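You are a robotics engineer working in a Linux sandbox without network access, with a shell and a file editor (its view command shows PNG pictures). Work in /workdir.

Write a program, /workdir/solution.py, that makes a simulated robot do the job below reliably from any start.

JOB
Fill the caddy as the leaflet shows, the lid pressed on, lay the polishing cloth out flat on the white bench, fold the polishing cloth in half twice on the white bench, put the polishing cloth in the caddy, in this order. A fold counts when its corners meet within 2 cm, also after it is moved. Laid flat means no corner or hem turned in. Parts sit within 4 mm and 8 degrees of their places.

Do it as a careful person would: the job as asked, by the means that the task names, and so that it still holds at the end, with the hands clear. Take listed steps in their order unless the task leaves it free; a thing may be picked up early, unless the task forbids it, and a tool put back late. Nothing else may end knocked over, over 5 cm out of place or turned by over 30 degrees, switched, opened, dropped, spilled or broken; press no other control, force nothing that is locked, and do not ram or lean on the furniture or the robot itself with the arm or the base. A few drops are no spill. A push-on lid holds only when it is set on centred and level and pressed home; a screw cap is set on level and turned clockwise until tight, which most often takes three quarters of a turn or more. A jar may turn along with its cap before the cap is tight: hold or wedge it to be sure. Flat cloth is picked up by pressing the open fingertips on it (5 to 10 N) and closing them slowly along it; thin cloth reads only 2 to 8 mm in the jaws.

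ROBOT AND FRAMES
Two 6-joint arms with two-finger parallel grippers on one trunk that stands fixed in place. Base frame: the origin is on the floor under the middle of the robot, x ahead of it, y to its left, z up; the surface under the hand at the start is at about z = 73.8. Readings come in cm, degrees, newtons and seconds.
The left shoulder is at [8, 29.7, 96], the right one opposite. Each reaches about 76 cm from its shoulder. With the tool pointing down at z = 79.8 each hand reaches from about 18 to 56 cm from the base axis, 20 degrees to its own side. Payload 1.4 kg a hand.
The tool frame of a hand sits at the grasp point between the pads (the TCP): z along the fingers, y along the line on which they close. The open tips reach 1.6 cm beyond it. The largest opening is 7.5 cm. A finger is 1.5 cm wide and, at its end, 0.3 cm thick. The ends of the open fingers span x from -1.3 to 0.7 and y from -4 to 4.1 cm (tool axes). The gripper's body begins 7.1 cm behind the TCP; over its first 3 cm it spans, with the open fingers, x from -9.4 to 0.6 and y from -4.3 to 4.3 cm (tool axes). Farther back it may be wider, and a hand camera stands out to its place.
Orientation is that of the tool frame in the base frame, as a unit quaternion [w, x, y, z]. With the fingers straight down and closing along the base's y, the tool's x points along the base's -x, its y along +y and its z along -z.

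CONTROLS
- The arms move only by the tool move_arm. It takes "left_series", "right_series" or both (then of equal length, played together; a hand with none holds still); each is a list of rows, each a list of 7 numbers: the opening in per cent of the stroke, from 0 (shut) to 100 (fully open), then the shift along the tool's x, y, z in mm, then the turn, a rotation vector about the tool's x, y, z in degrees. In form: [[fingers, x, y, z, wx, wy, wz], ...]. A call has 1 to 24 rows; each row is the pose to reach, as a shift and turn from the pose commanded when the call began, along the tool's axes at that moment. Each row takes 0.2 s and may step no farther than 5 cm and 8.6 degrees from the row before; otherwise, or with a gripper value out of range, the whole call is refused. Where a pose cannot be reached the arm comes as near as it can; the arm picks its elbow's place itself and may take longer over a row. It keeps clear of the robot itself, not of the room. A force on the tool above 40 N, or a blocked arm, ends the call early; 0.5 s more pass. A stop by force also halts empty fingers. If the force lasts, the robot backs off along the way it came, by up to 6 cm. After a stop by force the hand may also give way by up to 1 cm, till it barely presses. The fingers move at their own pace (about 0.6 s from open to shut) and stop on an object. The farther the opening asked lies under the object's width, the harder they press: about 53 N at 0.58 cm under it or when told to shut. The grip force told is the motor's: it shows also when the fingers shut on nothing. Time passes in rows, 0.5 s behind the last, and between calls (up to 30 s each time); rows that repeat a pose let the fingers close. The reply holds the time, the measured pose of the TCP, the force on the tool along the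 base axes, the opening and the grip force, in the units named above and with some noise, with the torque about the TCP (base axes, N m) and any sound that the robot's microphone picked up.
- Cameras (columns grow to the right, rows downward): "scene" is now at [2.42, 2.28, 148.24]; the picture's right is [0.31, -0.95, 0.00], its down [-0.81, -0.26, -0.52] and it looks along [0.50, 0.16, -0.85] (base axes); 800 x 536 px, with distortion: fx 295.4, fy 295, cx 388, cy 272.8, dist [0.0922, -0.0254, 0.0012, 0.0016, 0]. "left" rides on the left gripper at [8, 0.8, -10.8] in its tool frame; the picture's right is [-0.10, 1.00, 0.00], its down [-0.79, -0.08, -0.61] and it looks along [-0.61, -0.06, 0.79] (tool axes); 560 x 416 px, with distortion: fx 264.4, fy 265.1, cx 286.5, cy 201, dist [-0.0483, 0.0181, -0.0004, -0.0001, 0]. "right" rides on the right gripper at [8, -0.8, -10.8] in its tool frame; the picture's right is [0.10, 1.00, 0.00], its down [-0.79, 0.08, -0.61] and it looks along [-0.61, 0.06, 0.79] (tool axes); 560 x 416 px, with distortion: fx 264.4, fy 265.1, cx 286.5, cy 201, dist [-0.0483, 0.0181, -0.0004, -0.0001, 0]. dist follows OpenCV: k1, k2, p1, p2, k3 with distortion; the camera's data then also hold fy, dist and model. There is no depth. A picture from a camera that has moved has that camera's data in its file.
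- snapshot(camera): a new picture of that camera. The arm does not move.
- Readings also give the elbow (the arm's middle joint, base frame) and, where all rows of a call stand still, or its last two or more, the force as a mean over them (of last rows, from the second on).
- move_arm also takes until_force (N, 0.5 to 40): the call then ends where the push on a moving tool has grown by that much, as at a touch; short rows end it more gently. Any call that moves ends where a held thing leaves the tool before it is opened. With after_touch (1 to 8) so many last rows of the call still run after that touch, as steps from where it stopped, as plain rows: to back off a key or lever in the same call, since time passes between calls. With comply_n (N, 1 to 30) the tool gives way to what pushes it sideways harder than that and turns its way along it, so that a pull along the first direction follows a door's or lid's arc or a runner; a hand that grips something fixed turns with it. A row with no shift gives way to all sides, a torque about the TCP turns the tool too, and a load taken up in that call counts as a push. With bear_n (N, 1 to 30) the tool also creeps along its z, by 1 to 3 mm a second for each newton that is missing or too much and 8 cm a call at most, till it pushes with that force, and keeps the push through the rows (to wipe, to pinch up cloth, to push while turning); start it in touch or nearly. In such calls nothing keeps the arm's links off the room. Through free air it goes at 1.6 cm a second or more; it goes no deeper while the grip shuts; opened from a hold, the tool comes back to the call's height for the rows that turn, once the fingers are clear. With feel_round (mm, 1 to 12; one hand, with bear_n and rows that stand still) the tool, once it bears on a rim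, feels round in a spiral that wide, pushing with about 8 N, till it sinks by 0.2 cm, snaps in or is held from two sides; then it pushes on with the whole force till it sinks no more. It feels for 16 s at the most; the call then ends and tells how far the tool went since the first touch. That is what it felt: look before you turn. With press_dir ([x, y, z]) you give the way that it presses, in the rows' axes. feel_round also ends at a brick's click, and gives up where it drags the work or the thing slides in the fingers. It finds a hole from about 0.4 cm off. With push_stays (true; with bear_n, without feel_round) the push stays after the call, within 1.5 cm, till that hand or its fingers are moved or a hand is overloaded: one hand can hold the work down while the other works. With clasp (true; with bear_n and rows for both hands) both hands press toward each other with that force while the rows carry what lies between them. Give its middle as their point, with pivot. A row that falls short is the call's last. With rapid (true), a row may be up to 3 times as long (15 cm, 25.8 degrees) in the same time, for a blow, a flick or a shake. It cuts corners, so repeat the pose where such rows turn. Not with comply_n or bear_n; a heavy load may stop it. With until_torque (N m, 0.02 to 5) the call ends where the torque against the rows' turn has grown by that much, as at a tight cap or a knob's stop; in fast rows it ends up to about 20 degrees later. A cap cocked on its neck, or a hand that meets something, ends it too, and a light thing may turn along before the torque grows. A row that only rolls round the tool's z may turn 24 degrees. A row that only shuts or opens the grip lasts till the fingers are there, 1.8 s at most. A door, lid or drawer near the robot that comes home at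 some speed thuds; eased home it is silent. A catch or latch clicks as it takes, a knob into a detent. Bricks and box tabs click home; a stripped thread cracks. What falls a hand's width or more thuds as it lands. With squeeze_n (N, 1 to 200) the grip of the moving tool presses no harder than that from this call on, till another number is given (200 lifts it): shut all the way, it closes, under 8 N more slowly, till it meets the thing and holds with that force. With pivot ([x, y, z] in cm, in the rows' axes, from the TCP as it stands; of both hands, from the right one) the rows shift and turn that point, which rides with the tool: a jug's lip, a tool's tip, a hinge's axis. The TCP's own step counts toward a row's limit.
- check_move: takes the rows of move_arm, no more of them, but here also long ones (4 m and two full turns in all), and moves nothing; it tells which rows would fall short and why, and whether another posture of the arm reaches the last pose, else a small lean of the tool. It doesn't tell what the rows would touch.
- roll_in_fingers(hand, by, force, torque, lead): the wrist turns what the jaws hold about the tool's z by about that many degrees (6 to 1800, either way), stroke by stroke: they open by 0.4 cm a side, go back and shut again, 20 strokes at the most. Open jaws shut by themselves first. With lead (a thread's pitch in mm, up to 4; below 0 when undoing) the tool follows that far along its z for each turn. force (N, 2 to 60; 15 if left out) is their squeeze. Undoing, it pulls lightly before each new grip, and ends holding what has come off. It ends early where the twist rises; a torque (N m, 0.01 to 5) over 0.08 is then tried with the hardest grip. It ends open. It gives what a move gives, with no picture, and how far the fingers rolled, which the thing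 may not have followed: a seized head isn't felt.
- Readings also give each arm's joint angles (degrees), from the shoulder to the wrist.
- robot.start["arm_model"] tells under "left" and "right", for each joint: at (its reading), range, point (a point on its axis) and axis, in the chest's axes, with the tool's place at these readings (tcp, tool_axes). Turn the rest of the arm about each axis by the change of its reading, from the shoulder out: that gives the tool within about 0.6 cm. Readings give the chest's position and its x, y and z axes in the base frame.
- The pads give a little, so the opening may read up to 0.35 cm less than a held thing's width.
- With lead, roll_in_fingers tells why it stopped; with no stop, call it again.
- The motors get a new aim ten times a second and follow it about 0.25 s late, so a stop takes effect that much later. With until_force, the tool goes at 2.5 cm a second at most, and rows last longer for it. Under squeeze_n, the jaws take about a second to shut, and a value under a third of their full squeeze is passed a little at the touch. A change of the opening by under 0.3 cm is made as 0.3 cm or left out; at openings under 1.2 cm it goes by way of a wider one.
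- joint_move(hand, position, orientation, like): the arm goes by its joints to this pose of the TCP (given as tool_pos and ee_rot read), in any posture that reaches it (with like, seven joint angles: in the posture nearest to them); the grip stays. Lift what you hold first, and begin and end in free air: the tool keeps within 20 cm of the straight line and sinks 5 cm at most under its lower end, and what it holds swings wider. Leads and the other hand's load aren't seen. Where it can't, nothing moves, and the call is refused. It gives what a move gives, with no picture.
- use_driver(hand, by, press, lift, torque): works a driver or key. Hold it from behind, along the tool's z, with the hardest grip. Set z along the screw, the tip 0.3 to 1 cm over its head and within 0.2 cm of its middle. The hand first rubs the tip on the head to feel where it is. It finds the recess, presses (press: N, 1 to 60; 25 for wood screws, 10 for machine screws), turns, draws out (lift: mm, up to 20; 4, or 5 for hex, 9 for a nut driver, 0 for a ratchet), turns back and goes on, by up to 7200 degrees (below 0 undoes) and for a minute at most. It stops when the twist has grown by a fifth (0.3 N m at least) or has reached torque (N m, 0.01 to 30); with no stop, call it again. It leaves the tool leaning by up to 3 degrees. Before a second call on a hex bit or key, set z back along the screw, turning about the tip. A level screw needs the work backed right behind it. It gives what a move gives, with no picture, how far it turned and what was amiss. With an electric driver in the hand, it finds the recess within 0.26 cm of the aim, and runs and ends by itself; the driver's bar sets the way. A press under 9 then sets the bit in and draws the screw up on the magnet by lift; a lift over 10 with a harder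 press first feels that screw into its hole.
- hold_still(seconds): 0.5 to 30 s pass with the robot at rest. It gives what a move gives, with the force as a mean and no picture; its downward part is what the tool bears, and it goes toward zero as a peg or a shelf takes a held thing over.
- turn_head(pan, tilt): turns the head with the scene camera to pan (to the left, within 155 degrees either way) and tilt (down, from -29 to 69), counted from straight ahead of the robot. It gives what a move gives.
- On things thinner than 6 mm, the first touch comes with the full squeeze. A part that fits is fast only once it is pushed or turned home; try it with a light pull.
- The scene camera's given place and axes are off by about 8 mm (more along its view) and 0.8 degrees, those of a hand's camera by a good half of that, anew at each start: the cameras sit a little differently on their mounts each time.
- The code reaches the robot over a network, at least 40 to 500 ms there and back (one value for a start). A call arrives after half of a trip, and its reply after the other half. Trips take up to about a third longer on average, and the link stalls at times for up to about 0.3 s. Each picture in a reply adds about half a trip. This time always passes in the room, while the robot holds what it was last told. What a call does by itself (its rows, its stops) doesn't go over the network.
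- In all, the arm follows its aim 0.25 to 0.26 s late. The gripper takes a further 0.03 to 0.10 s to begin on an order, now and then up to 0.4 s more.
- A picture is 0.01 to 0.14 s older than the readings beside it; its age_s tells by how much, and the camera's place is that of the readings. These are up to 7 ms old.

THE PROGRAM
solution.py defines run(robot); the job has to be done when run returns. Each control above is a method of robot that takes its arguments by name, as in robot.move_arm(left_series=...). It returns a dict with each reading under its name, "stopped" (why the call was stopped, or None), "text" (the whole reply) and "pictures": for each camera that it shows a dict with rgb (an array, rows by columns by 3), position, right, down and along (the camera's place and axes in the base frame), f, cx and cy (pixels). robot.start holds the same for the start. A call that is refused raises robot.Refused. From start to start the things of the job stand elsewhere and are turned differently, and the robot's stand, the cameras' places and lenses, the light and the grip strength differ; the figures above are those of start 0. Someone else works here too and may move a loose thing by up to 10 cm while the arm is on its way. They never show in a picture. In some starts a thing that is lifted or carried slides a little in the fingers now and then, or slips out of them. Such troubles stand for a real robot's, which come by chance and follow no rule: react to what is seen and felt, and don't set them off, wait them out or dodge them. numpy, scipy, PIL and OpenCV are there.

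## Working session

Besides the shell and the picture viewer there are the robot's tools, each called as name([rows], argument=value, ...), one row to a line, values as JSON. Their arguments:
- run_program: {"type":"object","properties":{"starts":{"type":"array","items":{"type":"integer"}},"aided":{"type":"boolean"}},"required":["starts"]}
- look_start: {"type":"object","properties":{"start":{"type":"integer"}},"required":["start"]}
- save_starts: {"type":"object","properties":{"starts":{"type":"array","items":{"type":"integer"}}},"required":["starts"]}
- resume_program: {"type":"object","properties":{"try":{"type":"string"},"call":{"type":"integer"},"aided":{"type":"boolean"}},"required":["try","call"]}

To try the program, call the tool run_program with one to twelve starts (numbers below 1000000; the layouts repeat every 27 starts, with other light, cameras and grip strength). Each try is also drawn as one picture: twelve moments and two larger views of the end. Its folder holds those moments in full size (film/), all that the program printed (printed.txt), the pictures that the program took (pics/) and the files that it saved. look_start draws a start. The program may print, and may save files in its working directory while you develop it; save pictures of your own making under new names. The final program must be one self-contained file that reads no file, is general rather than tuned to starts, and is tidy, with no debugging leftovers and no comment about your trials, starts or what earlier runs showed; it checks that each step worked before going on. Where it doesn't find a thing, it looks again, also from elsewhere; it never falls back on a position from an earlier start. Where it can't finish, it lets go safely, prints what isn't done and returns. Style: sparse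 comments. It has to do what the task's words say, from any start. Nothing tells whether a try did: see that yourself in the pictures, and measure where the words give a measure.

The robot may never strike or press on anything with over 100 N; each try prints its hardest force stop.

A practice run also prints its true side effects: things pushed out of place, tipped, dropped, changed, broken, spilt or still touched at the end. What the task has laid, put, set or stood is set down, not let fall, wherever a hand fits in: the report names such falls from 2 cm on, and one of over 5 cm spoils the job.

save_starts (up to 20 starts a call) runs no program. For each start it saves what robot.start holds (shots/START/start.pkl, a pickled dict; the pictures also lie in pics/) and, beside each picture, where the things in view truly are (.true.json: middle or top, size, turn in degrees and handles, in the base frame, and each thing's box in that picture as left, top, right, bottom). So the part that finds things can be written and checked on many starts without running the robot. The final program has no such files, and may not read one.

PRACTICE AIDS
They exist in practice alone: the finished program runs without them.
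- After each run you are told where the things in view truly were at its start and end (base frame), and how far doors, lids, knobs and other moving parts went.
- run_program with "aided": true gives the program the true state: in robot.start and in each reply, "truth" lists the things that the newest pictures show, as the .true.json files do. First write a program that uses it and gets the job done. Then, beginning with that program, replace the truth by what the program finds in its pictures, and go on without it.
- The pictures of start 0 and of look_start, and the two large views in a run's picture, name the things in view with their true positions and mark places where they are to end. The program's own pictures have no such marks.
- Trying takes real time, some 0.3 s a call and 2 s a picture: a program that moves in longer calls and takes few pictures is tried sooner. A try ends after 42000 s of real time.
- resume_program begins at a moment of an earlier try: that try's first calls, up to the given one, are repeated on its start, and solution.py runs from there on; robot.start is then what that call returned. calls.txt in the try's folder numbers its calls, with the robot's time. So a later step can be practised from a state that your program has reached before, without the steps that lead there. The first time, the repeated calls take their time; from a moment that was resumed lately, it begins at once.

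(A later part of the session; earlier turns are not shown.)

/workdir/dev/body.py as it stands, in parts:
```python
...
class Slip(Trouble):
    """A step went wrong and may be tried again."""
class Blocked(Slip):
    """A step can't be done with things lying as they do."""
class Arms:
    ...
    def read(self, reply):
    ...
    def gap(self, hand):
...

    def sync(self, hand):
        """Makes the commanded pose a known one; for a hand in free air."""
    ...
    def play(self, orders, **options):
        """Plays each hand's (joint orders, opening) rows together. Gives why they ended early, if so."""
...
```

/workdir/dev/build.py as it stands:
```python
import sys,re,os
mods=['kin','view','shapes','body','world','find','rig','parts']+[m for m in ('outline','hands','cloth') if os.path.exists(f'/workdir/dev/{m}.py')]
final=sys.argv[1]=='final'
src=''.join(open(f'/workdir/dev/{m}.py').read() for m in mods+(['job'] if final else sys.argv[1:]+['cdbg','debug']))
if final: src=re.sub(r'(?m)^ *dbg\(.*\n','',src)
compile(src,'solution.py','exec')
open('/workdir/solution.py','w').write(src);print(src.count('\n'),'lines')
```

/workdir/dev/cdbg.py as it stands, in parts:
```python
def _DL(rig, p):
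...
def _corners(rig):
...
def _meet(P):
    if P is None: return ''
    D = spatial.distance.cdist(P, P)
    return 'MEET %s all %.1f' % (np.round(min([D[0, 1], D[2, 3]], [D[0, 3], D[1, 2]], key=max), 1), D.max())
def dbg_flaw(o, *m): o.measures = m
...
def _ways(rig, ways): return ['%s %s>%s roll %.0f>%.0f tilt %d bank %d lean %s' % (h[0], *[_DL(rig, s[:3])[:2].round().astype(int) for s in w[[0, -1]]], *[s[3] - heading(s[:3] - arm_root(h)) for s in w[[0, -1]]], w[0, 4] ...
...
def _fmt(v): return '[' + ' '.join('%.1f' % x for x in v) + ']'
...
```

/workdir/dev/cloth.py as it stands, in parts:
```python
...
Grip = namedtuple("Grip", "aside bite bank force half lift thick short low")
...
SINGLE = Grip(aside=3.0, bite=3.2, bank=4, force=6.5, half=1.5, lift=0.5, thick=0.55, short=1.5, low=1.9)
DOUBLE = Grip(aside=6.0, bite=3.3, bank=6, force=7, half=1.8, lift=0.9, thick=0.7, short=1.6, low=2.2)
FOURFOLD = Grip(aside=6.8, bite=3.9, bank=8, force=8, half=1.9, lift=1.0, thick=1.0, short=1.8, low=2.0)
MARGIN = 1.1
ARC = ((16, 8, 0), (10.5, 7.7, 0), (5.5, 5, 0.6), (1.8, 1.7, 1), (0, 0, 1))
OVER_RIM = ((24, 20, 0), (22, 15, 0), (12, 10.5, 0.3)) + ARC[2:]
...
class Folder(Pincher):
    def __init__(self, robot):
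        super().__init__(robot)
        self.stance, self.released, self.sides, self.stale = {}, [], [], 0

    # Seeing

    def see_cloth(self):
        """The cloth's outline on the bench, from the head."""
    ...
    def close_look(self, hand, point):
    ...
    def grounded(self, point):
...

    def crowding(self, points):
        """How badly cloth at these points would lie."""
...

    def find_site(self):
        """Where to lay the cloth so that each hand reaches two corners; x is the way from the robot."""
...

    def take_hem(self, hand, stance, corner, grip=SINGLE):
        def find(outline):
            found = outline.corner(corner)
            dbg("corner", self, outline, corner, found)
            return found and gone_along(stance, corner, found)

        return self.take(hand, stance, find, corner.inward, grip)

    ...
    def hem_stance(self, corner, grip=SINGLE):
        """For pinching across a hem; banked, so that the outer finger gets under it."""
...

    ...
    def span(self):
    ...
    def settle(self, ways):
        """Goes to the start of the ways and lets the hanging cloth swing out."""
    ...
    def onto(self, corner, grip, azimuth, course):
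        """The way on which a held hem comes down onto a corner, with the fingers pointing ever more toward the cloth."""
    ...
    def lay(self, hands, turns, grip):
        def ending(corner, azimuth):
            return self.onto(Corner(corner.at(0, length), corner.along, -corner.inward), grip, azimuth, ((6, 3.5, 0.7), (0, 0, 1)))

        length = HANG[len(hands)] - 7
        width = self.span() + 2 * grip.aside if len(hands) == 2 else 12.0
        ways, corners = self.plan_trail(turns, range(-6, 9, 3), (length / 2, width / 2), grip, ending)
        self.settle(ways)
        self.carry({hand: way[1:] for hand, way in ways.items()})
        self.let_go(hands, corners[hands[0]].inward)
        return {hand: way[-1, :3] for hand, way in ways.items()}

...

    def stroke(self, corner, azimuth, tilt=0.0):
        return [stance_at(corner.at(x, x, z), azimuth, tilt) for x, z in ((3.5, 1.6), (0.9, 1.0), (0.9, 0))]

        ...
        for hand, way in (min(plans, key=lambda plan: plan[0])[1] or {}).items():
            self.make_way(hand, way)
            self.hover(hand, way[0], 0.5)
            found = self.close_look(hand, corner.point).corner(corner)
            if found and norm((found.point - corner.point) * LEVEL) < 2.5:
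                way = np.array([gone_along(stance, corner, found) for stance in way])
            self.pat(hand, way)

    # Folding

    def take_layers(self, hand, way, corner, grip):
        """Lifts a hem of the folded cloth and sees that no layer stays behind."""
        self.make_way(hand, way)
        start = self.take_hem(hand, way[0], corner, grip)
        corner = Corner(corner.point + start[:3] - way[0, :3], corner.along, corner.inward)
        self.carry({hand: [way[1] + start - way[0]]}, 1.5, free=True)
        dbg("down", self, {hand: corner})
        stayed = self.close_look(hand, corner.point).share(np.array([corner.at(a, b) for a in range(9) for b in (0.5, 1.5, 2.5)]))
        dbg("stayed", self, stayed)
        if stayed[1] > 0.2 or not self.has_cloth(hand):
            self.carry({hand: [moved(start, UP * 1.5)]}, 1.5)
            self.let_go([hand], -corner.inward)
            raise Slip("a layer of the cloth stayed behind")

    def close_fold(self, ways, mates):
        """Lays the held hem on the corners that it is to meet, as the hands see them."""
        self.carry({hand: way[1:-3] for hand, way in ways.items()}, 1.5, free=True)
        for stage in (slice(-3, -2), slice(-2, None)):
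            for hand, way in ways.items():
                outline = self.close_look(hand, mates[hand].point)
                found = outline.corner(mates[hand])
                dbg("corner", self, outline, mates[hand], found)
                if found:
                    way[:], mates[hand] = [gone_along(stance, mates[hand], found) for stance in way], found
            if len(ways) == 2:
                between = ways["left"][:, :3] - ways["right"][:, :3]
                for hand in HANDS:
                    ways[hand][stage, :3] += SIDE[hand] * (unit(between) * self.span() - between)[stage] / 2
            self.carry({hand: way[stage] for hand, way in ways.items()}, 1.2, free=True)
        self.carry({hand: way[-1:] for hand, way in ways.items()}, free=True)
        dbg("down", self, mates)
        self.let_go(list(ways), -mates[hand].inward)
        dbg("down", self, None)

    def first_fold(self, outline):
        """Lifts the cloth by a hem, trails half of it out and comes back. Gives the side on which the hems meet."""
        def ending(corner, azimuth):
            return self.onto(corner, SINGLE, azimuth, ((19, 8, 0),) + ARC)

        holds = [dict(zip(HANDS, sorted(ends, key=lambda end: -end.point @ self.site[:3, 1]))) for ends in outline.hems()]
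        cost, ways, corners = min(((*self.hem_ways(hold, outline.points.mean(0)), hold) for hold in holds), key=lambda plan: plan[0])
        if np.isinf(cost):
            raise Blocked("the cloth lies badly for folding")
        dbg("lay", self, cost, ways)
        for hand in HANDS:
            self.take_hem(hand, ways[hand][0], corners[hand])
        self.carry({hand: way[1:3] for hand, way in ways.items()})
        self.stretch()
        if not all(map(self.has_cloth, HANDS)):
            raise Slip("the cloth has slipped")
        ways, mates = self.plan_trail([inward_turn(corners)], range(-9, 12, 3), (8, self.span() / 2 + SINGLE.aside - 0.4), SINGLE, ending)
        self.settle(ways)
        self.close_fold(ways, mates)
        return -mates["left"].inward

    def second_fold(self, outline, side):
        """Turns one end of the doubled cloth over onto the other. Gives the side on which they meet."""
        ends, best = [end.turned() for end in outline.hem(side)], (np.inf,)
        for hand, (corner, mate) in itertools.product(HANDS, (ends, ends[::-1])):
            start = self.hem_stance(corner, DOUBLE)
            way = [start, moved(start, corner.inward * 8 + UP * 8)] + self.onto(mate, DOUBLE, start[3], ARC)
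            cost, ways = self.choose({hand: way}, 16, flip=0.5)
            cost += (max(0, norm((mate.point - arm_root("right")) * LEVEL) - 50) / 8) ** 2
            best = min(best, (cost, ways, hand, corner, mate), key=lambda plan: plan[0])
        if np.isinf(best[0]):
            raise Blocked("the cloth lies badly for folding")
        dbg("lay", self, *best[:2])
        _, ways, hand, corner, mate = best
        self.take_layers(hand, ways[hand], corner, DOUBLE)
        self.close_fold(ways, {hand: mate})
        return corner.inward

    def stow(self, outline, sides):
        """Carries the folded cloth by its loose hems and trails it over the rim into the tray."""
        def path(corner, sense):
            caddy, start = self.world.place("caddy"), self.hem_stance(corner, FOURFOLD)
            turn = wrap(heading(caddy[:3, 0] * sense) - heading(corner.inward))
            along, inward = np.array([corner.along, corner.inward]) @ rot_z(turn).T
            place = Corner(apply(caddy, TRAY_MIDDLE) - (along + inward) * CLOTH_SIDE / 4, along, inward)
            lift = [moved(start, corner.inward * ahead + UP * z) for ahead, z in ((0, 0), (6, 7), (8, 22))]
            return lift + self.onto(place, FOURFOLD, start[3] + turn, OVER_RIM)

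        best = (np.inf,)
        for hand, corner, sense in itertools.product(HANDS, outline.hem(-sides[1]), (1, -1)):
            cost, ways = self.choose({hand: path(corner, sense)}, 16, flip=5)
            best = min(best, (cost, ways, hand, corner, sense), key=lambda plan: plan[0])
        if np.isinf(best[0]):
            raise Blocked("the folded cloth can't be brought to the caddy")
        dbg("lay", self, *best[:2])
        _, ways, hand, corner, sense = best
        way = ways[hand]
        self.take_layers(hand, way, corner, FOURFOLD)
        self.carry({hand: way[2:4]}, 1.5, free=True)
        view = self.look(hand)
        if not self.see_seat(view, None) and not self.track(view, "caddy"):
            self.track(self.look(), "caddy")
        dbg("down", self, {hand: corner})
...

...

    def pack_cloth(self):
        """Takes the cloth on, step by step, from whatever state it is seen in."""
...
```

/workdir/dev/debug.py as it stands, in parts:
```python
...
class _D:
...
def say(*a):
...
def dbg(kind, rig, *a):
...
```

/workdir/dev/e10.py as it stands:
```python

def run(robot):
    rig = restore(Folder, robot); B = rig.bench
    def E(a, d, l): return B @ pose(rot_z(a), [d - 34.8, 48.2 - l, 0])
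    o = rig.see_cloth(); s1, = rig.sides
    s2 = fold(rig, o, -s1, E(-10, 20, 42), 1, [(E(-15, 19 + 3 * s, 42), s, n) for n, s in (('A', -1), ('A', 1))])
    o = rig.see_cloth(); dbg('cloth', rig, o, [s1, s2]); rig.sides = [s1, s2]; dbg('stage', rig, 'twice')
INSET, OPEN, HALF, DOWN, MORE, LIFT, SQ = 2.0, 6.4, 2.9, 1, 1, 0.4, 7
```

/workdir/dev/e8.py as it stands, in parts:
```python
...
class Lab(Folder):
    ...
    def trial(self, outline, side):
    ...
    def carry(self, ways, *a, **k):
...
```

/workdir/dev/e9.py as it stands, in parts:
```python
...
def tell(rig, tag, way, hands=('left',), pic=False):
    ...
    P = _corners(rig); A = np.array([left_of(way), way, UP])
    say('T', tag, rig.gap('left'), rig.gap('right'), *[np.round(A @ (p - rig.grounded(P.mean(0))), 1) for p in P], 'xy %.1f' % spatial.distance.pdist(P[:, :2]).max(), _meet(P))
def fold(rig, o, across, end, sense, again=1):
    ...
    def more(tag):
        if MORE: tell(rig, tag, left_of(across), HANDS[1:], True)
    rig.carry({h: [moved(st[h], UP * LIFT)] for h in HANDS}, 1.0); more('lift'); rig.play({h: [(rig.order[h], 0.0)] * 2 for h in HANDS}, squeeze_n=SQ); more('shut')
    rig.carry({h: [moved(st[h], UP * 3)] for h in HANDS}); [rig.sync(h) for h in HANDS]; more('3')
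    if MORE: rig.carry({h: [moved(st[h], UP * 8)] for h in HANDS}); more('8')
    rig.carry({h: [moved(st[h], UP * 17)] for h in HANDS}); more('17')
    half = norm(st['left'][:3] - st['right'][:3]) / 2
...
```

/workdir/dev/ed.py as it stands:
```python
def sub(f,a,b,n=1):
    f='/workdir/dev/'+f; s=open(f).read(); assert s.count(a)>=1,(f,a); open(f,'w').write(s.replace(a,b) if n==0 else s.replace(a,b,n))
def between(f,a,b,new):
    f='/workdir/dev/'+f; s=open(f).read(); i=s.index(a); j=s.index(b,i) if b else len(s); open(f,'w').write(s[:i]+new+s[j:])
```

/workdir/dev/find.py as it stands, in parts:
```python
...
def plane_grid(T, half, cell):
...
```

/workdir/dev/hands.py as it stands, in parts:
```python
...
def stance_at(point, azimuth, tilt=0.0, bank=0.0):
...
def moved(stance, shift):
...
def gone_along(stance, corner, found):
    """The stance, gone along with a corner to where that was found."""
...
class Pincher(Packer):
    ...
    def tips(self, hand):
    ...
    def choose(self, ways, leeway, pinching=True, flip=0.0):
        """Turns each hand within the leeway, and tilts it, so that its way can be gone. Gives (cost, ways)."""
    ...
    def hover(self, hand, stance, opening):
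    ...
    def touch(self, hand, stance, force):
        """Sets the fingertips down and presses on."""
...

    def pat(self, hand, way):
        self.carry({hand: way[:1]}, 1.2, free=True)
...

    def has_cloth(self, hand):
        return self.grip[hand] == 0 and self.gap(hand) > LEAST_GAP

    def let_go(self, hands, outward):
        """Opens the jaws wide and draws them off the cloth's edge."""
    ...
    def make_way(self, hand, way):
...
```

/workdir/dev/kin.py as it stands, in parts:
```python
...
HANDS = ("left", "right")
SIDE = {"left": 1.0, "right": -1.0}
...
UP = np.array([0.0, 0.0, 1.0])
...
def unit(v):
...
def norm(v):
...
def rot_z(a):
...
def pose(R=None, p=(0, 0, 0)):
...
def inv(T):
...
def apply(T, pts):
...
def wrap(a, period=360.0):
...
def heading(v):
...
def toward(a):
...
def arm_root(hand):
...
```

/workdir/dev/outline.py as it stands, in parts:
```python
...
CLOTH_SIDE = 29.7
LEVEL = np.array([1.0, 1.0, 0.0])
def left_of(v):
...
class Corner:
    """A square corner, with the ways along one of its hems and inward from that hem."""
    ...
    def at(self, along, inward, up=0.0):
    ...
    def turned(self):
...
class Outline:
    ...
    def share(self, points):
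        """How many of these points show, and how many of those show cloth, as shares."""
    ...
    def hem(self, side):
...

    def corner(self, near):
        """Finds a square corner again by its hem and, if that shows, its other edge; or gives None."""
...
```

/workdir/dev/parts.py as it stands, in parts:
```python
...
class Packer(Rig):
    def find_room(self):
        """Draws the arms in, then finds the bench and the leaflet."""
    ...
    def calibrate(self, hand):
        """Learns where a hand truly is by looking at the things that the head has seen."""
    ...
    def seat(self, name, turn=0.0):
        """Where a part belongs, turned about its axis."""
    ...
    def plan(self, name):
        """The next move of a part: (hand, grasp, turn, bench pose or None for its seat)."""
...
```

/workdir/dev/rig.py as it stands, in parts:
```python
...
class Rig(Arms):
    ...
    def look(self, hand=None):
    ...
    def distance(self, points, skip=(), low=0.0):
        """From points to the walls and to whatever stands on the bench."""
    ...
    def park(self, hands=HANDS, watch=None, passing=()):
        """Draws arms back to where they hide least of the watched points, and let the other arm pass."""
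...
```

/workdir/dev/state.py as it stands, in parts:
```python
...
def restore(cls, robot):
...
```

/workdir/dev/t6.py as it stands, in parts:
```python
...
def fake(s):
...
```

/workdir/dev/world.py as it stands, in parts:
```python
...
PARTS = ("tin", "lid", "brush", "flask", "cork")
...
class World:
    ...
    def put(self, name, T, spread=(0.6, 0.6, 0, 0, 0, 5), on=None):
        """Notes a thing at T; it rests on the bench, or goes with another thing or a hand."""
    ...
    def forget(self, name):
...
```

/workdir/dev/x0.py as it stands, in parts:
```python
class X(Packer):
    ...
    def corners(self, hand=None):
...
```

```bash
cd /workdir/dev && ./tl 63; python sh.py 4 0.62 63:42:p
```

```text
3 lay 2.39 l [24 30]>[25 37] roll 72>107 tilt -35 bank 0 lean 0 r [18 39]>[23 48] roll 8>47 tilt 46 bank 0 lean 0
17 T half 2.92 2.82 [0.3 12.9 0.1] [-0.8 -12.7 0.3] [-0.1 -13. 0.1] [0.6 12.8 0.1] xy 25.9 MEET [0.3 0.8] all 25.9
19 T lift 2.96 2.79 [0.4 13. 0.1] [-0.8 -12.8 0.3] [-0.1 -13. 0.1] [0.6 12.8 0.1] xy 26.0 MEET [0.3 0.8] all 26.0
21 T shut 1.22 0.58 [0.2 11.5 0.1] [-0.7 -11.4 0.3] [0. -11.6 0.2] [0.4 11.4 0.1] xy 23.1 MEET [0.2 0.8] all 23.1
23 T 3 1.22 0.58 [0.6 10.9 0.1] [-1. -10.7 0.3] [-0.3 -11. 0.2] [0.7 10.8 0.1] xy 21.9 MEET [0.2 0.7] all 21.9
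25 T 8 1.22 0.58 [1. 6.8 0.1] [-1.3 -6.5 0.3] [-0.7 -6.8 0.1] [1.1 6.6 0.1] xy 13.6 MEET [0.2 0.6] all 13.6
27 T 17 1.22 0.58 [1. 1.1 5.] [-0.9 -1.2 5.1] [0.1 -1.2 5.] [-0.1 1.2 5.2] xy 3.0 MEET [1. 1.] all 3.0
30 T hang 1.22 0.58 [1.1 0.9 2.8] [-1.2 -1. 2.9] [-0.2 -0.9 2.9] [0.3 1.1 3.] xy 3.0 MEET [0.9 0.9] all 3.0
32 T A-1 1.22 0.58 [0.7 -0.2 0.7] [-1.2 -0.5 0.9] [-0.6 -0.7 0.9] [1. 1.4 1.] xy 2.9 MEET [1.7 0.6] all 2.9
37 T A+1 1.22 0.58 [-1.3 -0.3 0.1] [1.7 -0.3 0.1] [0.3 0.9 0.1] [-0.6 -0.3 0.2] xy 3.0 MEET [0.7 1.8] all 3.0
40 T free 3.03 2.99 [-1.3 -0.3 0.1] [1.6 -0.3 0.1] [0.3 0.9 0.1] [-0.6 -0.3 0.2] xy 2.9 MEET [0.6 1.8] all 2.9
43 CLOTH 2 area 0.28 flaw 1.42 [0.7 -0. 1.9 0.9] 1.60 1.20 open 0.28 [0.1 0.1 0.1 0.2] MEET [0.6 1.8] all 2.9
```

View /workdir/v/a.png

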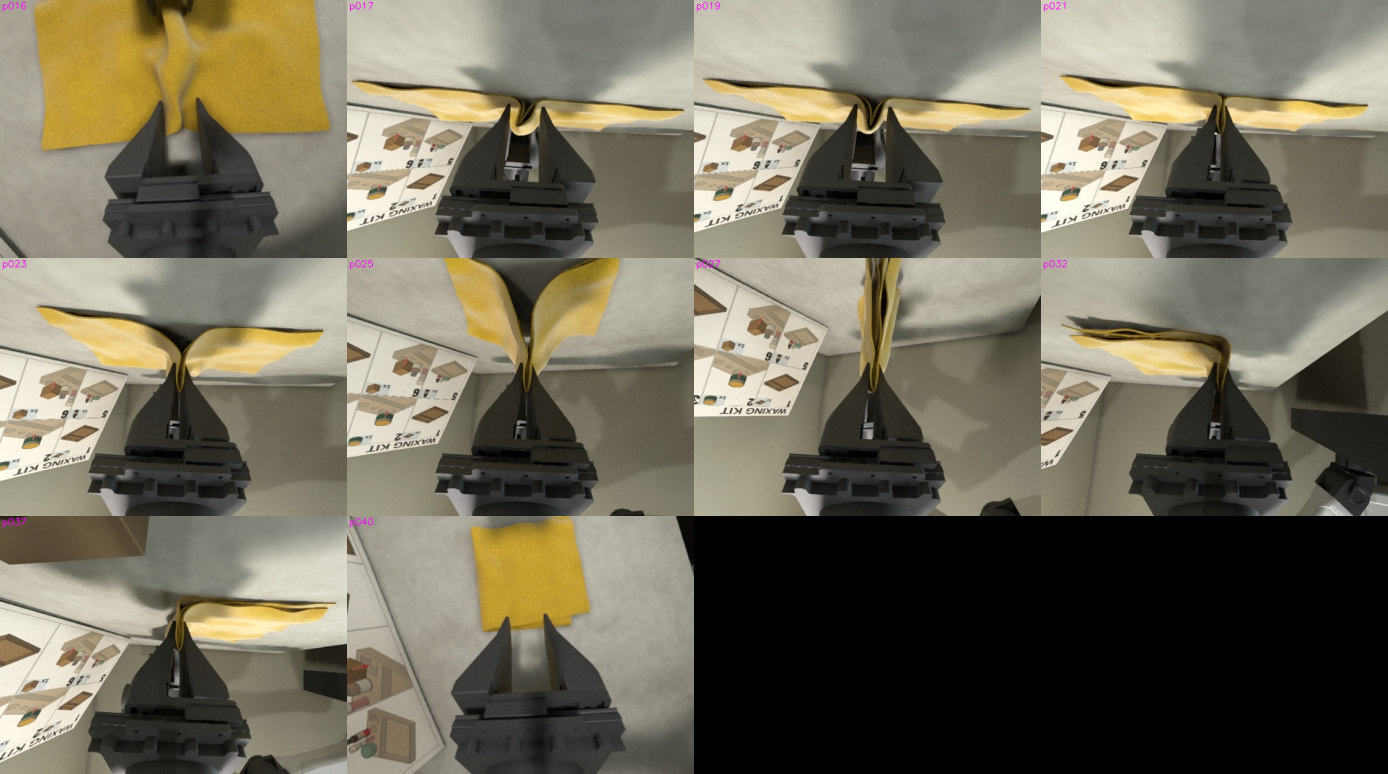

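```bash
cd /workdir/dev && python - <<'E'
from ed import *
sub('e9.py',"say('T', tag, rig.gap('left'), rig.gap('right'),","say('T', tag, *['%.2f/%.1f' % (rig.gap(h), rig.tips(h)[2] - rig.world.level) for h in HANDS],")
sub('e9.py',", 'xy %.1f' % spatial.distance.pdist(P[:, :2]).max(), _meet(P))",", _meet(P))")
sub('e9.py',"; more('3')","")
sub('e9.py',"    if MORE: rig.carry({h: [moved(st[h], UP * 8)] for h in HANDS}); more('8')\n","")
sub('e9.py',"; more('17')","")
sub('e9.py',"if MORE: tell(rig, tag, left_of(across), HANDS[1:], True)","if MORE: tell(rig, tag, left_of(across), HANDS[tag == 'lift':], True)")
sub('e10.py',"2.0, 6.4, 2.9, 1, 1, 0.4, 7","2.0, 6.4, 2.9, 1, 1, 1.1, 7")
E
python build.py state e9 e10
```

```text
2696 lines
```

resume_program(try="062_start42", call=369, aided=true)

```text
start 42: the program ran to its end; ended at 710 s after 41 calls; force stops 0; side effects: none; picture: runs/064_start42/film.png
truly, at the start (base frame, cm): caddy middle [42.0, -32.1, 75.8], turned -91.0 degrees; beeswax tin middle [47.7, 8.4, 76.5], turned -109.0 degrees; round wax brush middle [41.1, -14.2, 79.8], turned 171.0 degrees; small oil flask middle [57.3, 1.2, 78.4], turned -19.0 degrees; cork block middle [32.7, -3.9, 76.7], turned -162.0 degrees; tin lid middle [52.4, -6.5, 74.8], turned 87.0 degrees; polishing cloth middle [43.3, 31.1, 76.5], its own corners [[43.6, 26.4, 74.4], [51.1, 28.6, 75.3], [40.0, 34.3, 78.7], [31.0, 33.4, 74.4]], 20% lying open; white bench top [58.6, -1.3, 74.3], turned -89.0 degrees; caddy top [38.0, -32.0, 74.9], turned -91.0 degrees; brush stand middle [51.9, -14.5, 75.5], turned -89.0 degrees
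truly, at the end (base frame, cm): caddy middle [42.0, -32.1, 75.8], turned -91.0 degrees; beeswax tin middle [53.0, -25.2, 77.1], turned -140.0 degrees; round wax brush middle [52.7, -30.4, 80.4], turned 150.0 degrees; small oil flask middle [52.8, -35.0, 79.0], turned 10.0 degrees; cork block middle [52.6, -40.2, 77.3], turned 89.0 degrees; tin lid middle [53.0, -25.2, 79.0], turned 48.0 degrees; polishing cloth middle [46.6, 4.2, 74.9], its own corners [[38.3, -2.6, 74.4], [41.4, 5.3, 74.6], [40.4, -2.0, 74.4], [38.4, -2.2, 74.5]], 28% lying open; white bench top [58.6, -1.3, 74.3], turned -89.0 degrees; caddy top [38.0, -32.0, 74.9], turned -91.0 degrees
G29 twice@41 real 213s
```

```bash
cd /workdir/dev && ./tl 64; python sh.py 4 0.62 64:42:p
```

```text
3 lay 2.39 l [24 30]>[25 37] roll 72>107 tilt -35 bank 0 lean 0 r [18 39]>[23 48] roll 8>47 tilt 46 bank 0 lean 0
18 T half 2.79/0.1 2.92/0.4 [0.6 12.9 0.1] [-1.1 -12.7 0.3] [-0.4 -13. 0.2] [0.9 12.8 0.1] MEET [0.3 0.7] all 25.8
20 T lift 2.75/0.8 2.92/1.1 [0.7 13.1 0.1] [-1.1 -12.9 0.3] [-0.4 -13.1 0.2] [0.8 12.9 0.1] MEET [0.2 0.7] all 26.2
23 T shut 1.19/1.0 0.34/1.6 [1.1 11.8 0.1] [-2.2 -12.4 0.6] [-0.2 -10.8 0.1] [1.3 11.4 0.1] MEET [0.4 2.5] all 24.4
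28 T hang 1.16/14.6 0.34/14.7 [2. 0.9 2.5] [-4. -0.7 0.1] [0.5 -1.6 2.5] [1.5 1.4 3.2] MEET [1. 5.2] all 6.7
30 T A-1 1.19/1.5 0.37/2.1 [2. 0.9 1.1] [-3.7 -2.8 1.6] [-0.3 -0.7 0.8] [2. 2.6 1.6] MEET [1.8 4.1] all 7.9
35 T A+1 1.19/1.6 0.34/1.8 [-2.4 -0.7 0.1] [5.9 0.3 0.3] [-1.5 1.1 0.1] [-2. -0.7 0.2] MEET [0.4 7.5] all 8.5
38 T free 2.99/10.4 2.96/11.0 [-2.5 -0.8 0.1] [5.9 0.4 0.3] [-1.4 1.1 0.1] [-2.1 -0.8 0.2] MEET [0.4 7.4] all 8.5
41 CLOTH 2 area 0.29 flaw 2.54 [1.1 -0.7 2. 2.9] 3.60 2.30 open 0.28 [0.1 0.3 0.1 0.2] MEET [0.4 7.4] all 8.5
```

View /workdir/v/a.png

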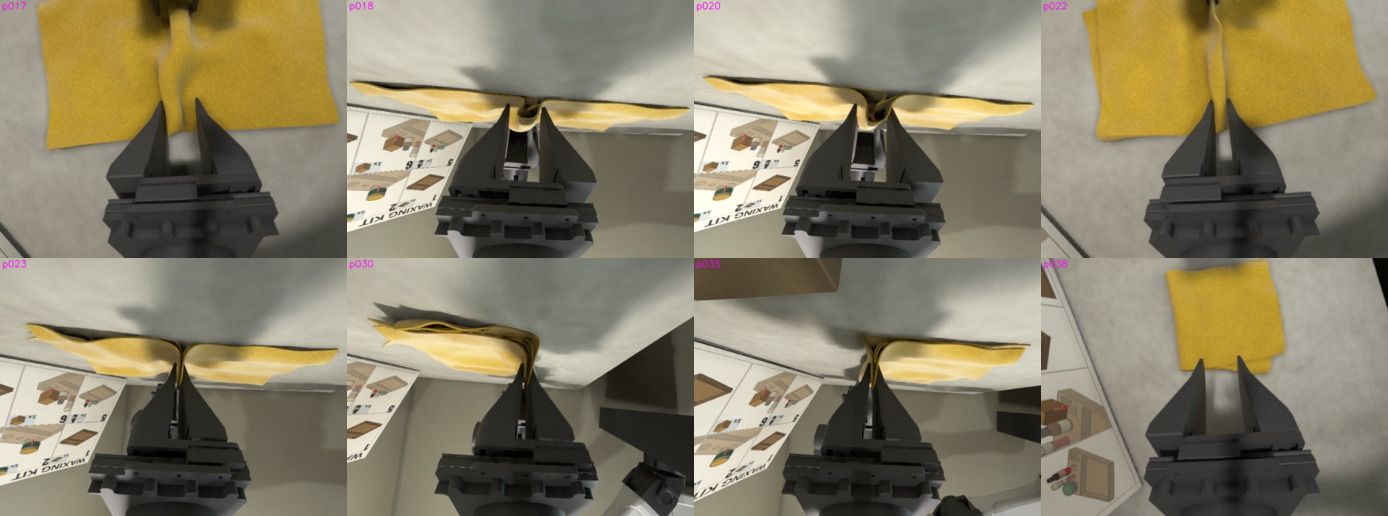

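```bash
cd /workdir/dev && cat > e11.py <<'E'

def run(robot):
    rig = restore(Folder, robot); B = rig.bench
    o = rig.see_cloth(); s1, = rig.sides; rig.site = rig.find_site()
    s2 = rig.second_fold(o, s1)
    o = rig.see_cloth(); dbg('cloth', rig, o, [s1, s2]); rig.sides = [s1, s2]; dbg('stage', rig, 'twice')
DOWN = 1
E
python build.py state e11
```

```text
2640 lines
```

resume_program(try="062_start42", call=369, aided=true)

```text
start 42: the program ran to its end; ended at 672 s after 27 calls; force stops 0; side effects: none; picture: runs/065_start42/film.png
truly, at the start (base frame, cm): caddy middle [42.0, -32.1, 75.8], turned -91.0 degrees; beeswax tin middle [47.7, 8.4, 76.5], turned -109.0 degrees; round wax brush middle [41.1, -14.2, 79.8], turned 171.0 degrees; small oil flask middle [57.3, 1.2, 78.4], turned -19.0 degrees; cork block middle [32.7, -3.9, 76.7], turned -162.0 degrees; tin lid middle [52.4, -6.5, 74.8], turned 87.0 degrees; polishing cloth middle [43.3, 31.1, 76.5], its own corners [[43.6, 26.4, 74.4], [51.1, 28.6, 75.3], [40.0, 34.3, 78.7], [31.0, 33.4, 74.4]], 20% lying open; white bench top [58.6, -1.3, 74.3], turned -89.0 degrees; caddy top [38.0, -32.0, 74.9], turned -91.0 degrees; brush stand middle [51.9, -14.5, 75.5], turned -89.0 degrees
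truly, at the end (base frame, cm): caddy middle [42.0, -32.1, 75.8], turned -91.0 degrees; beeswax tin middle [53.0, -25.2, 77.1], turned -140.0 degrees; round wax brush middle [52.7, -30.4, 80.4], turned 150.0 degrees; small oil flask middle [52.8, -35.0, 79.0], turned 10.0 degrees; cork block middle [52.6, -40.2, 77.3], turned 89.0 degrees; tin lid middle [53.0, -25.2, 79.0], turned 48.0 degrees; polishing cloth middle [50.5, 7.2, 74.8], its own corners [[52.7, -1.8, 75.8], [51.8, -1.9, 74.4], [51.4, -2.7, 74.4], [52.8, -2.4, 76.0]], 27% lying open; white bench top [58.6, -1.3, 74.3], turned -89.0 degrees; caddy top [38.0, -32.0, 74.9], turned -91.0 degrees
G27 twice@27 real 90s
```

```bash
cd /workdir/dev && ./lg 65 42 0 990 'follow\|route\| obs \|touch\| inf \|^ \| hold \|stretch\|STAGE' 170; python sh.py 4 0.62 65:42:p,k,c
```

```text
3 633s lay 1.66 r [ 9 28]>[31 44] roll -14>13 tilt 35 bank 50 lean 6
5 641s corner [ 0.5 -0.1] seen-true [ 0.2 -0.3 -0. ]
12 652s pinch right 1.7/3 0.27 [47. 35. -6.]
14 654s DOWN r z 7.4 0.27 0[-1.7 -5.7 6.2] 3[-2.2 -5.4 6.1] MEET [0.6 0.8] all 26.4
15 654s stayed (np.float64(0.7777777777777778), np.float64(0.0))
17 657s corner [0. 0.3] seen-true [ 0.1 -0.4 -0. ]
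19 659s corner [0.3 0.4] seen-true [ 0.4 0. -0. ]
22 662s DOWN r z 2.5 0.27 0[-4.5 -1.3 2.8] 1[-5.4 -1.4 0.2] 2[-6.3 -1.6 0.1] 3[-4.5 -1.9 2.7] MEET [0.6 0.9] all 3.2
25 667s DOWN r z 9.1 3.98 0[-4.7 -0.4 1.5] 1[-5.3 0.3 0.1] 2[-6.1 0.1 0.1] 3[-5.1 -0.8 1.7] MEET [0.6 0.9] all 2.1
27 672s CLOTH 2 area 0.27 flaw 0.79 [-0.5 1. 0.8 0.6] 1.10 0.90 open 0.27 [1.5 0.1 0.1 1.7] MEET [0.6 0.9] all 2.1
```

View /workdir/v/a.png

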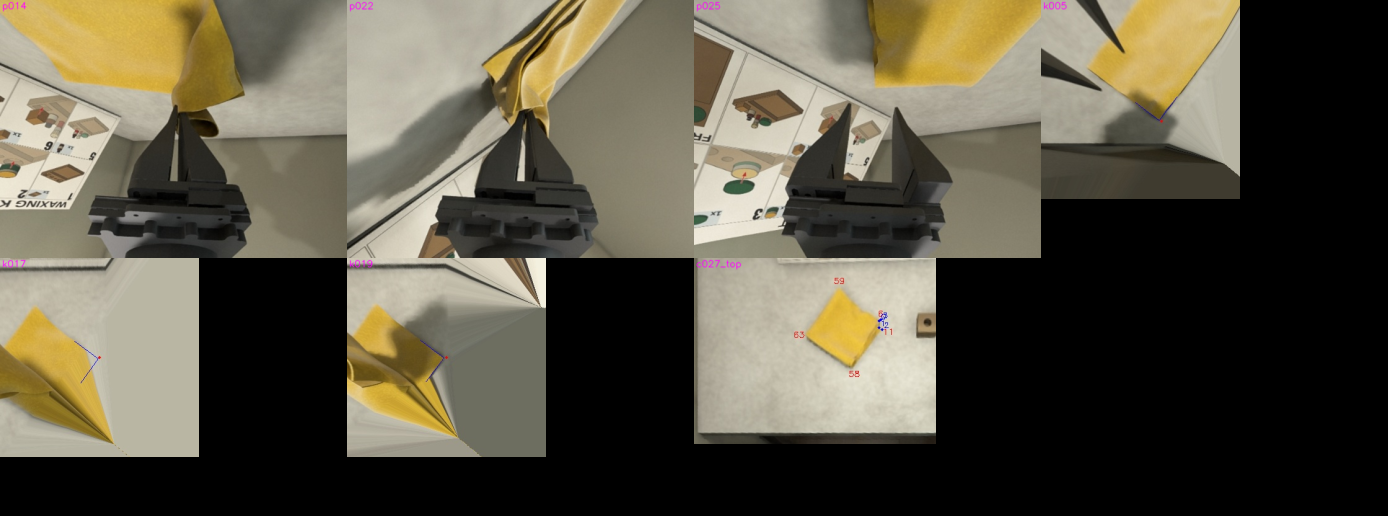

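```bash
cd /workdir/dev && cp cloth.py cloth_old.py && python - <<'E'
from ed import *
between('outline.py','    def corner(self, near):',None,'''    def corner(self, near, width=None):
        """Finds a square corner again by its hem and the edges that show at the hem's ends; or gives None."""
        if not self.rims:
            return None
        P = np.vstack([P[seen] for P, seen in self.rims])
        N = np.vstack([left_of(unit(np.roll(P, -3, 0) - np.roll(P, 3, 0)))[seen] for P, seen in self.rims])
        for band in (6.0, 3.5, 2.0, 1.0, 0.6, 0.5):
            edges = [near, near.turned()] + ([Corner(near.at(width, 0), near.inward, -near.along)] if width else [])
            rows, misses = [np.diag([0.05, 0.05, 6.0])], [np.zeros(3)]
            for edge in edges:
                run, off = np.array([edge.along, edge.inward]) @ (P - edge.point).T
                on = (np.abs(off) < band) & (N @ edge.inward > 0.9) & (run > 1 - band)
                on &= run < (9 if not width else width if edge is near else 5)
                on &= on.sum() >= 5
                if edge is near and not on.any():
                    return None
                weight = 1 / np.hypot(1, run[on] / 4) / np.hypot(1, 3 * off[on] / band) / (1 if edge.point is near.point else 2)
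                turn = left_of(P[on] - near.point) @ edge.inward
                rows.append(np.c_[np.tile(edge.inward[:2], (on.sum(), 1)), turn] * weight[:, None])
                misses.append(off[on] * weight)
            dx, dy, turn = np.linalg.lstsq(np.vstack(rows), np.concatenate(misses), rcond=None)[0]
            near = Corner(near.point + [dx, dy, 0], *np.array([near.along, near.inward]) @ rot_z(np.degrees(turn)).T)
        return near
''')
between('hands.py','    def pat(self','    def has_cloth','')
between('cloth.py','    def stroke(self','    def stow(self','''    # Folding

    def page_turn(self, ends):
        """The best way for one hand to turn an end of the doubled cloth onto the other; these are the loose corners."""
        best = (np.inf,)
        for hand, (corner, mate) in itertools.product(HANDS, (ends, ends[::-1])):
            start = self.hem_stance(corner, DOUBLE)
            way = [start, moved(start, corner.inward * 8 + UP * 8)] + self.onto(mate, DOUBLE, start[3], ARC)
            remote = (max(0, norm((mate.point - arm_root("right")) * LEVEL) - 50) / 8) ** 2
            if remote < best[0] and max(norm((stance[:3] - arm_root(hand)) * LEVEL) for stance in way) < 70:
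                cost, ways = self.choose({hand: way}, 16, flip=0.5)
                best = min(best, (cost + remote, ways, hand, corner, mate), key=lambda plan: plan[0])
        return best

    def plan_doubling(self, outline):
        """Ways from the ends of a middle line, up, and trailing out to where the next fold can be made."""
        def ways(sides, end=None):
            across = unit(sides["left"][0].point - sides["right"][1].point)
            ways = {}
            for hand, (a, b) in sides.items():
                start = stance_at(self.grounded((a.point + b.point) / 2 + a.inward * RIDGE.aside), heading(-across * SIDE[hand]))
                ways[hand] = [start, moved(start, UP * 16)]
                for x, z in DOUBLING if end else ():
                    point = apply(end[0], [x * end[1], SIDE[hand] * (CLOTH_SIDE / 2 - RIDGE.aside), z])
                    ways[hand].append(stance_at(point, start[3] + wrap(heading(end[0][:3, 1]) - heading(across))))
            return ways

        trials, hems = [], outline.hems()
        for k in range(4):
            sides, ahead = {"left": hems[k], "right": hems[k - 2]}, left_of(hems[k][0].inward)
            least = self.choose(ways(sides), 10, flip=0.5)[0] if ahead @ self.site[:3, 0] > -0.3 else np.inf
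            for turn, run, aside, sense in itertools.product(range(-40, 41, 20), range(-9, 10, 3), range(-6, 7, 3), (1, -1)) if least < 20 else ():
                end = self.site @ pose(rot_z(turn), [run, aside, 0])
                strip = plane_grid(end, (CLOTH_SIDE / 4, CLOTH_SIDE / 2), CLOTH_SIDE / 12).reshape(-1, 3)
                cost = self.crowding(strip) + max(0, 2 - self.distance(strip - end[:3, 0] * sense * 10 + UP, ["cloth"]).min()) * 2
                cost += (turn / 40) ** 2 + (run / 9) ** 2 + (aside / 6) ** 2 + 1.5 * (1 - sense * ahead @ self.creased)
                trials.append((cost, least, sides, (end, sense)))
        best = (np.inf,)
        for cost, least, sides, (end, sense) in sorted(trials, key=lambda trial: trial[0] + trial[1])[:120]:
            if cost + least + 2 < best[0]:
                x, y = end[:3, 0] * sense, end[:3, 1]
                cost += self.page_turn([Corner(end[:3, 3] - (x / 2 + s * y) * CLOTH_SIDE / 2, x, s * y) for s in (1, -1)])[0]
                if cost + least < best[0]:
                    strain, found = self.choose(ways(sides, (end, sense)), 10, flip=0.5)
                    best = min(best, (cost + strain, found, sides, x), key=lambda plan: plan[0])
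        if np.isinf(best[0]):
            raise Blocked("the cloth lies badly for folding")
        dbg("lay", self, *best[:2])
        dbg("sense", self, best[3] @ self.creased, best[3] @ self.site[:3, 0])
        return best[1:]

    def take_ridge(self, starts, sides):
        """Pinches the cloth up along its middle line, at both ends. Gives the stances used."""
        for hand, (a, b) in sides.items():
            self.hover(hand, moved(starts[hand], UP * 8 - toward(starts[hand][3]) * 3), RIDGE.bite + MARGIN)
            outline = self.close_look(hand, starts[hand][:3])
            found = [outline.corner(end) for end in (a, b)]
            dbg("corner", self, outline, a, found[0]); dbg("corner", self, outline, b, found[1])
            if not all(found):
                raise Slip("the cloth wasn't where it had been seen")
            starts[hand] = moved(starts[hand], (found[0].point + found[1].point - a.point - b.point) * LEVEL / 2)
        for hand in HANDS:
            self.touch(hand, starts[hand], RIDGE.force)
        self.play({hand: [(self.order[hand], gap) for gap in np.linspace(self.grip[hand], RIDGE.half, 10)[1:]] for hand in HANDS}, squeeze_n=12)
        dbg("tell", self, "half", starts["left"][3], HANDS)
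        self.carry({hand: [moved(starts[hand], UP * RIDGE.lift)] for hand in HANDS}, 1.0)
        self.play({hand: [(self.order[hand], 0.0)] * 2 for hand in HANDS}, squeeze_n=7)
        self.carry({hand: [moved(starts[hand], UP * 3)] for hand in HANDS})
        for hand in HANDS:
            self.sync(hand)
        if not all(map(self.has_cloth, HANDS)):
            raise Slip("the cloth wasn't gripped")
        return starts

    def first_fold(self, outline):
        """Lifts the cloth by its middle line and trails it out doubled. Gives the side on which the hems meet."""
        ways, sides, ahead = self.plan_doubling(outline)
        starts = self.take_ridge({hand: way[0] for hand, way in ways.items()}, sides)
        between = ways["left"][-1, :3] - ways["right"][-1, :3]
        for hand, way in ways.items():
            way[1] += starts[hand] - way[0]
            way[2:, :3] += SIDE[hand] * (unit(between) * self.span() - between) / 2
        self.carry({hand: way[1:2] for hand, way in ways.items()})
        self.settle({hand: way[2:] for hand, way in ways.items()})
        dbg("tell", self, "hang", heading(ahead), HANDS[:1])
        self.carry({hand: way[3:] for hand, way in ways.items()}, 1.5)
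        dbg("tell", self, "down", heading(ahead), HANDS)
        self.play({hand: [(self.order[hand], 3.0)] * 2 for hand in HANDS})
        self.carry({hand: [moved(way[-1], ahead * x + UP * z) for x, z in ((2, 2), (-3, 9))] for hand, way in ways.items()})
        dbg("tell", self, "free", heading(ahead), HANDS)
        return -ahead

    def take_layers(self, hand, way, corner, grip):
        """Lifts a hem of the folded cloth and sees that no layer stays behind."""
        self.make_way(hand, way)
        start = self.take_hem(hand, way[0], corner, grip, FOLDED)
        corner = Corner(corner.point + start[:3] - way[0, :3], corner.along, corner.inward)
        self.carry({hand: [way[1] + start - way[0]]}, 1.5, free=True)
        dbg("down", self, {hand: corner})
        stayed = self.close_look(hand, corner.point).share(np.array([corner.at(a, b) for a in range(9) for b in (0.5, 1.5, 2.5)]))
        dbg("stayed", self, float(stayed[1]))
        if stayed[1] > 0.2 or not self.has_cloth(hand):
            self.carry({hand: [moved(start, UP * 1.5)]}, 1.5)
            self.let_go([hand], -corner.inward)
            raise Slip("a layer of the cloth stayed behind")

    def second_fold(self, outline, side):
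        """Turns one end of the doubled cloth over onto the other. Gives the side on which they meet."""
        best = self.page_turn([end.turned() for end in outline.hem(side)])
        if np.isinf(best[0]):
            raise Blocked("the cloth lies badly for folding")
        dbg("lay", self, *best[:2])
        _, ways, hand, corner, mate = best
        way = ways[hand]
        self.take_layers(hand, way, corner, DOUBLE)
        self.carry({hand: way[1:-3]}, 1.5, free=True)
        for stage in (slice(-3, -2), slice(-2, None)):
            outline = self.close_look(hand, mate.point)
            found = outline.corner(mate, FOLDED)
            dbg("corner", self, outline, mate, found)
            if found:
                way[:], mate = [gone_along(stance, mate, found) for stance in way], found
            self.carry({hand: way[stage]}, 1.2, free=True)
        self.carry({hand: way[-1:]}, free=True)
        dbg("down", self, {hand: mate})
        self.let_go([hand], -mate.inward)
        dbg("down", self, None)
        return corner.inward

''')
sub('cloth.py','''corner, grip=SINGLE):
        def find(outline):
            found = outline.corner(corner)''','''corner, grip=SINGLE, width=None):
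        def find(outline):
            found = outline.corner(corner, width)''')
sub('cloth.py','MARGIN = 1.1\n','''RIDGE = Grip(aside=2.0, bite=5.9, bank=0, force=7, half=2.0, lift=0.5, thick=9, short=0, low=1.5)
MARGIN = 1.1
FOLDED = CLOTH_SIDE / 2
DOUBLING = ((-18, 14), (2, RIDGE.low), (4, RIDGE.low))
''')
sub('cloth.py',"self.sides, self.stale = {}, [], [], 0\n","self.sides, self.stale = {}, [], [], 0\n        self.creased = np.zeros(3)\n")
sub('cloth.py',"        self.let_go(hands, corners[hands[0]].inward)\n","        self.creased = corners[hands[0]].inward\n        self.let_go(hands, self.creased)\n")
sub('cloth.py','''for hand, corner, sense in itertools.product(HANDS, outline.hem(-sides[1]), (1, -1)):
''','''for hand, (side, other), sense in itertools.product(HANDS, (sides, sides[::-1]), (1, -1)):
            corner = max(outline.hem(side), key=lambda end: end.point @ other)
''')
sub('cloth.py','''16, flip=5)''','''16, flip=0.5)''')
sub('cloth.py','FOURFOLD = Grip(aside=6.8','FOURFOLD = Grip(aside=4.0')
sub('cloth.py','DOUBLE = Grip(aside=6.0','DOUBLE = Grip(aside=5.0')
E
cat >> cdbg.py <<'E'
def dbg_tell(rig, tag, azimuth, hands):
    if not globals().get('DOWN'): return
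    for h in hands: v = rig.look(h); cv2.imwrite('m%03d.jpg' % _D.calls, v.rgb[:, :, ::-1])
    P = _corners(rig); A = np.array([toward(azimuth + 90), toward(azimuth), UP])
    if P is not None: say('T', tag, *['%.2f' % rig.gap(h) for h in HANDS], *[_fmt(A @ (p - rig.grounded(P.mean(0)))) for p in P], _meet(P))
E
sed -i "s/    return 'MEET %s all %.1f' % (np.round(min(\[D\[0, 1\], D\[2, 3\]\], \[D\[0, 3\], D\[1, 2\]\], key=max), 1), D.max())/    return 'MEET %s all %.1f xy %.1f' % (np.round(min([D[0, 1], D[2, 3]], [D[0, 3], D[1, 2]], key=max), 1), D.max(), spatial.distance.pdist(P[:, :2]).max())/" cdbg.py
cat > c7.py <<'E'


def run(robot):
    global RIDGE
    if int(abs(robot.start['left_tool_pos'][0]) * 100) % 2: RIDGE = RIDGE._replace(bite=5.3, half=2.4)
    say('RIDGE', RIDGE.bite)
    rig = Folder(robot); rig.find_room()
    for hand in HANDS: rig.calibrate(hand)
    rig.pack_cloth()
    rig.park(); dbg('end', rig)
MAXN = 12; DOWN = 1; LIMIT = 2400
E
cat > t20.py <<'E'
from t6 import *
import lib
exec(open('cdbg.py').read())
class Sq(Outline):
    def __init__(s,T,half): s.q=apply(T,np.array([[-1,-1,0],[1,-1,0],[1,1,0],[-1,1,0]])*[*half,0])
    def quad(s): return s.q
def dbg(k,r,*a):
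    global out
    if k=='lay': out+=' | %.1f'%a[0]+(' '+' '.join(_ways(r,a[1])) if V else '')
    if k=='sense': out+=' s%.1f'%a[0]
lib.dbg=dbg
V=sys.argv[1]=='v'
for s in map(int,sys.argv[2:]):
    r=fake(s);r.__class__=Folder;r.heap=r.heap[:0];t=time.time()
    for n in PARTS:
        if 'caddy' in r.world.on: r.world.put(n,r.seat(n),on='caddy')
        else: r.world.forget(n)
    S=r.site=r.find_site();out='%d site %s %d'%(s,_DL(r,S[:3,3])[:2].astype(int),round(heading((inv(r.bench)@S)[:3,0])))
    for sense in (1,-1):
        r.creased=S[:3,0]*sense
        try: r.plan_doubling(Sq(S,[14.85]*2))
        except Slip as e: out+=' | '+str(e)
    print(out,'%.0fs'%(time.time()-t),flush=True)
E
(python t20.py v 15 17 0 & python t20.py v 18 2 23 > /tmp/o2; wait; cat /tmp/o2)
```

```text
15 site [20 36] -10 | 0.6 l [22 24]>[26 25] roll -89>-89 tilt 12 bank 0 lean 0 r [18 49]>[22 50] roll 44>47 tilt 12 bank 0 lean 0 s1.0 | 1.4 l [22 24]>[19 23] roll -89>-88 tilt 12 bank 0 lean 0 r [18 49]>[14 49] roll 44>40 tilt 12 bank 0 lean 0 s1.0 4s
17 site [15 41] 0 | 1.3 l [16 28]>[17 28] roll -89>-89 tilt 0 bank 0 lean 3 r [16 54]>[17 54] roll 55>55 tilt 24 bank 0 lean 4 s1.0 | 3.1 l [16 28]>[ 6 28] roll -89>-89 tilt 0 bank 0 lean 0 r [16 54]>[ 6 54] roll 55>48 tilt 24 bank 0 lean 0 s1.0 10s
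0 site [21 35] -20 | 1.1 l [26 23]>[30 24] roll 60>63 tilt 0 bank 0 lean 0 r [17 47]>[21 49] roll 24>28 tilt 24 bank 0 lean 5 s1.0 | 2.6 l [26 23]>[20 21] roll 60>54 tilt 0 bank 0 lean 0 r [17 47]>[11 45] roll 24>18 tilt 24 bank 0 lean 0 s1.0 4s
18 site [17 39] 90 | 3.0 l [ 4 40]>[ 4 30] roll 19>9 tilt 24 bank 0 lean 0 r [30 40]>[30 30] roll -37>-45 tilt 12 bank 0 lean 11 s1.0 | 2.0 l [ 4 40]>[ 4 44] roll 19>23 tilt 35 bank 0 lean 0 r [30 40]>[30 44] roll -37>-33 tilt 12 bank 0 lean 0 s1.0 4s
2 site [17 39] 90 | 3.1 l [ 4 40]>[ 4 30] roll 19>6 tilt 24 bank 0 lean 0 r [30 40]>[30 30] roll -43>-51 tilt 0 bank 0 lean 12 s1.0 | 3.2 l [ 4 40]>[ 7 41] roll 19>19 tilt 24 bank 0 lean 0 r [30 40]>[33 41] roll -43>-40 tilt 0 bank 0 lean 0 s1.0 12s
23 site [23 32] -30 | 0.7 l [30 21]>[36 25] roll 67>71 tilt 0 bank 0 lean 0 r [17 43]>[23 47] roll 14>22 tilt 12 bank 0 lean 0 s1.0 | 1.4 l [30 21]>[24 18] roll 67>62 tilt -12 bank 0 lean 0 r [17 43]>[11 40] roll 14>5 tilt 0 bank 0 lean 0 s1.0 5s
```

```bash
cd /workdir/dev && python build.py c7
```

```text
2677 lines
```

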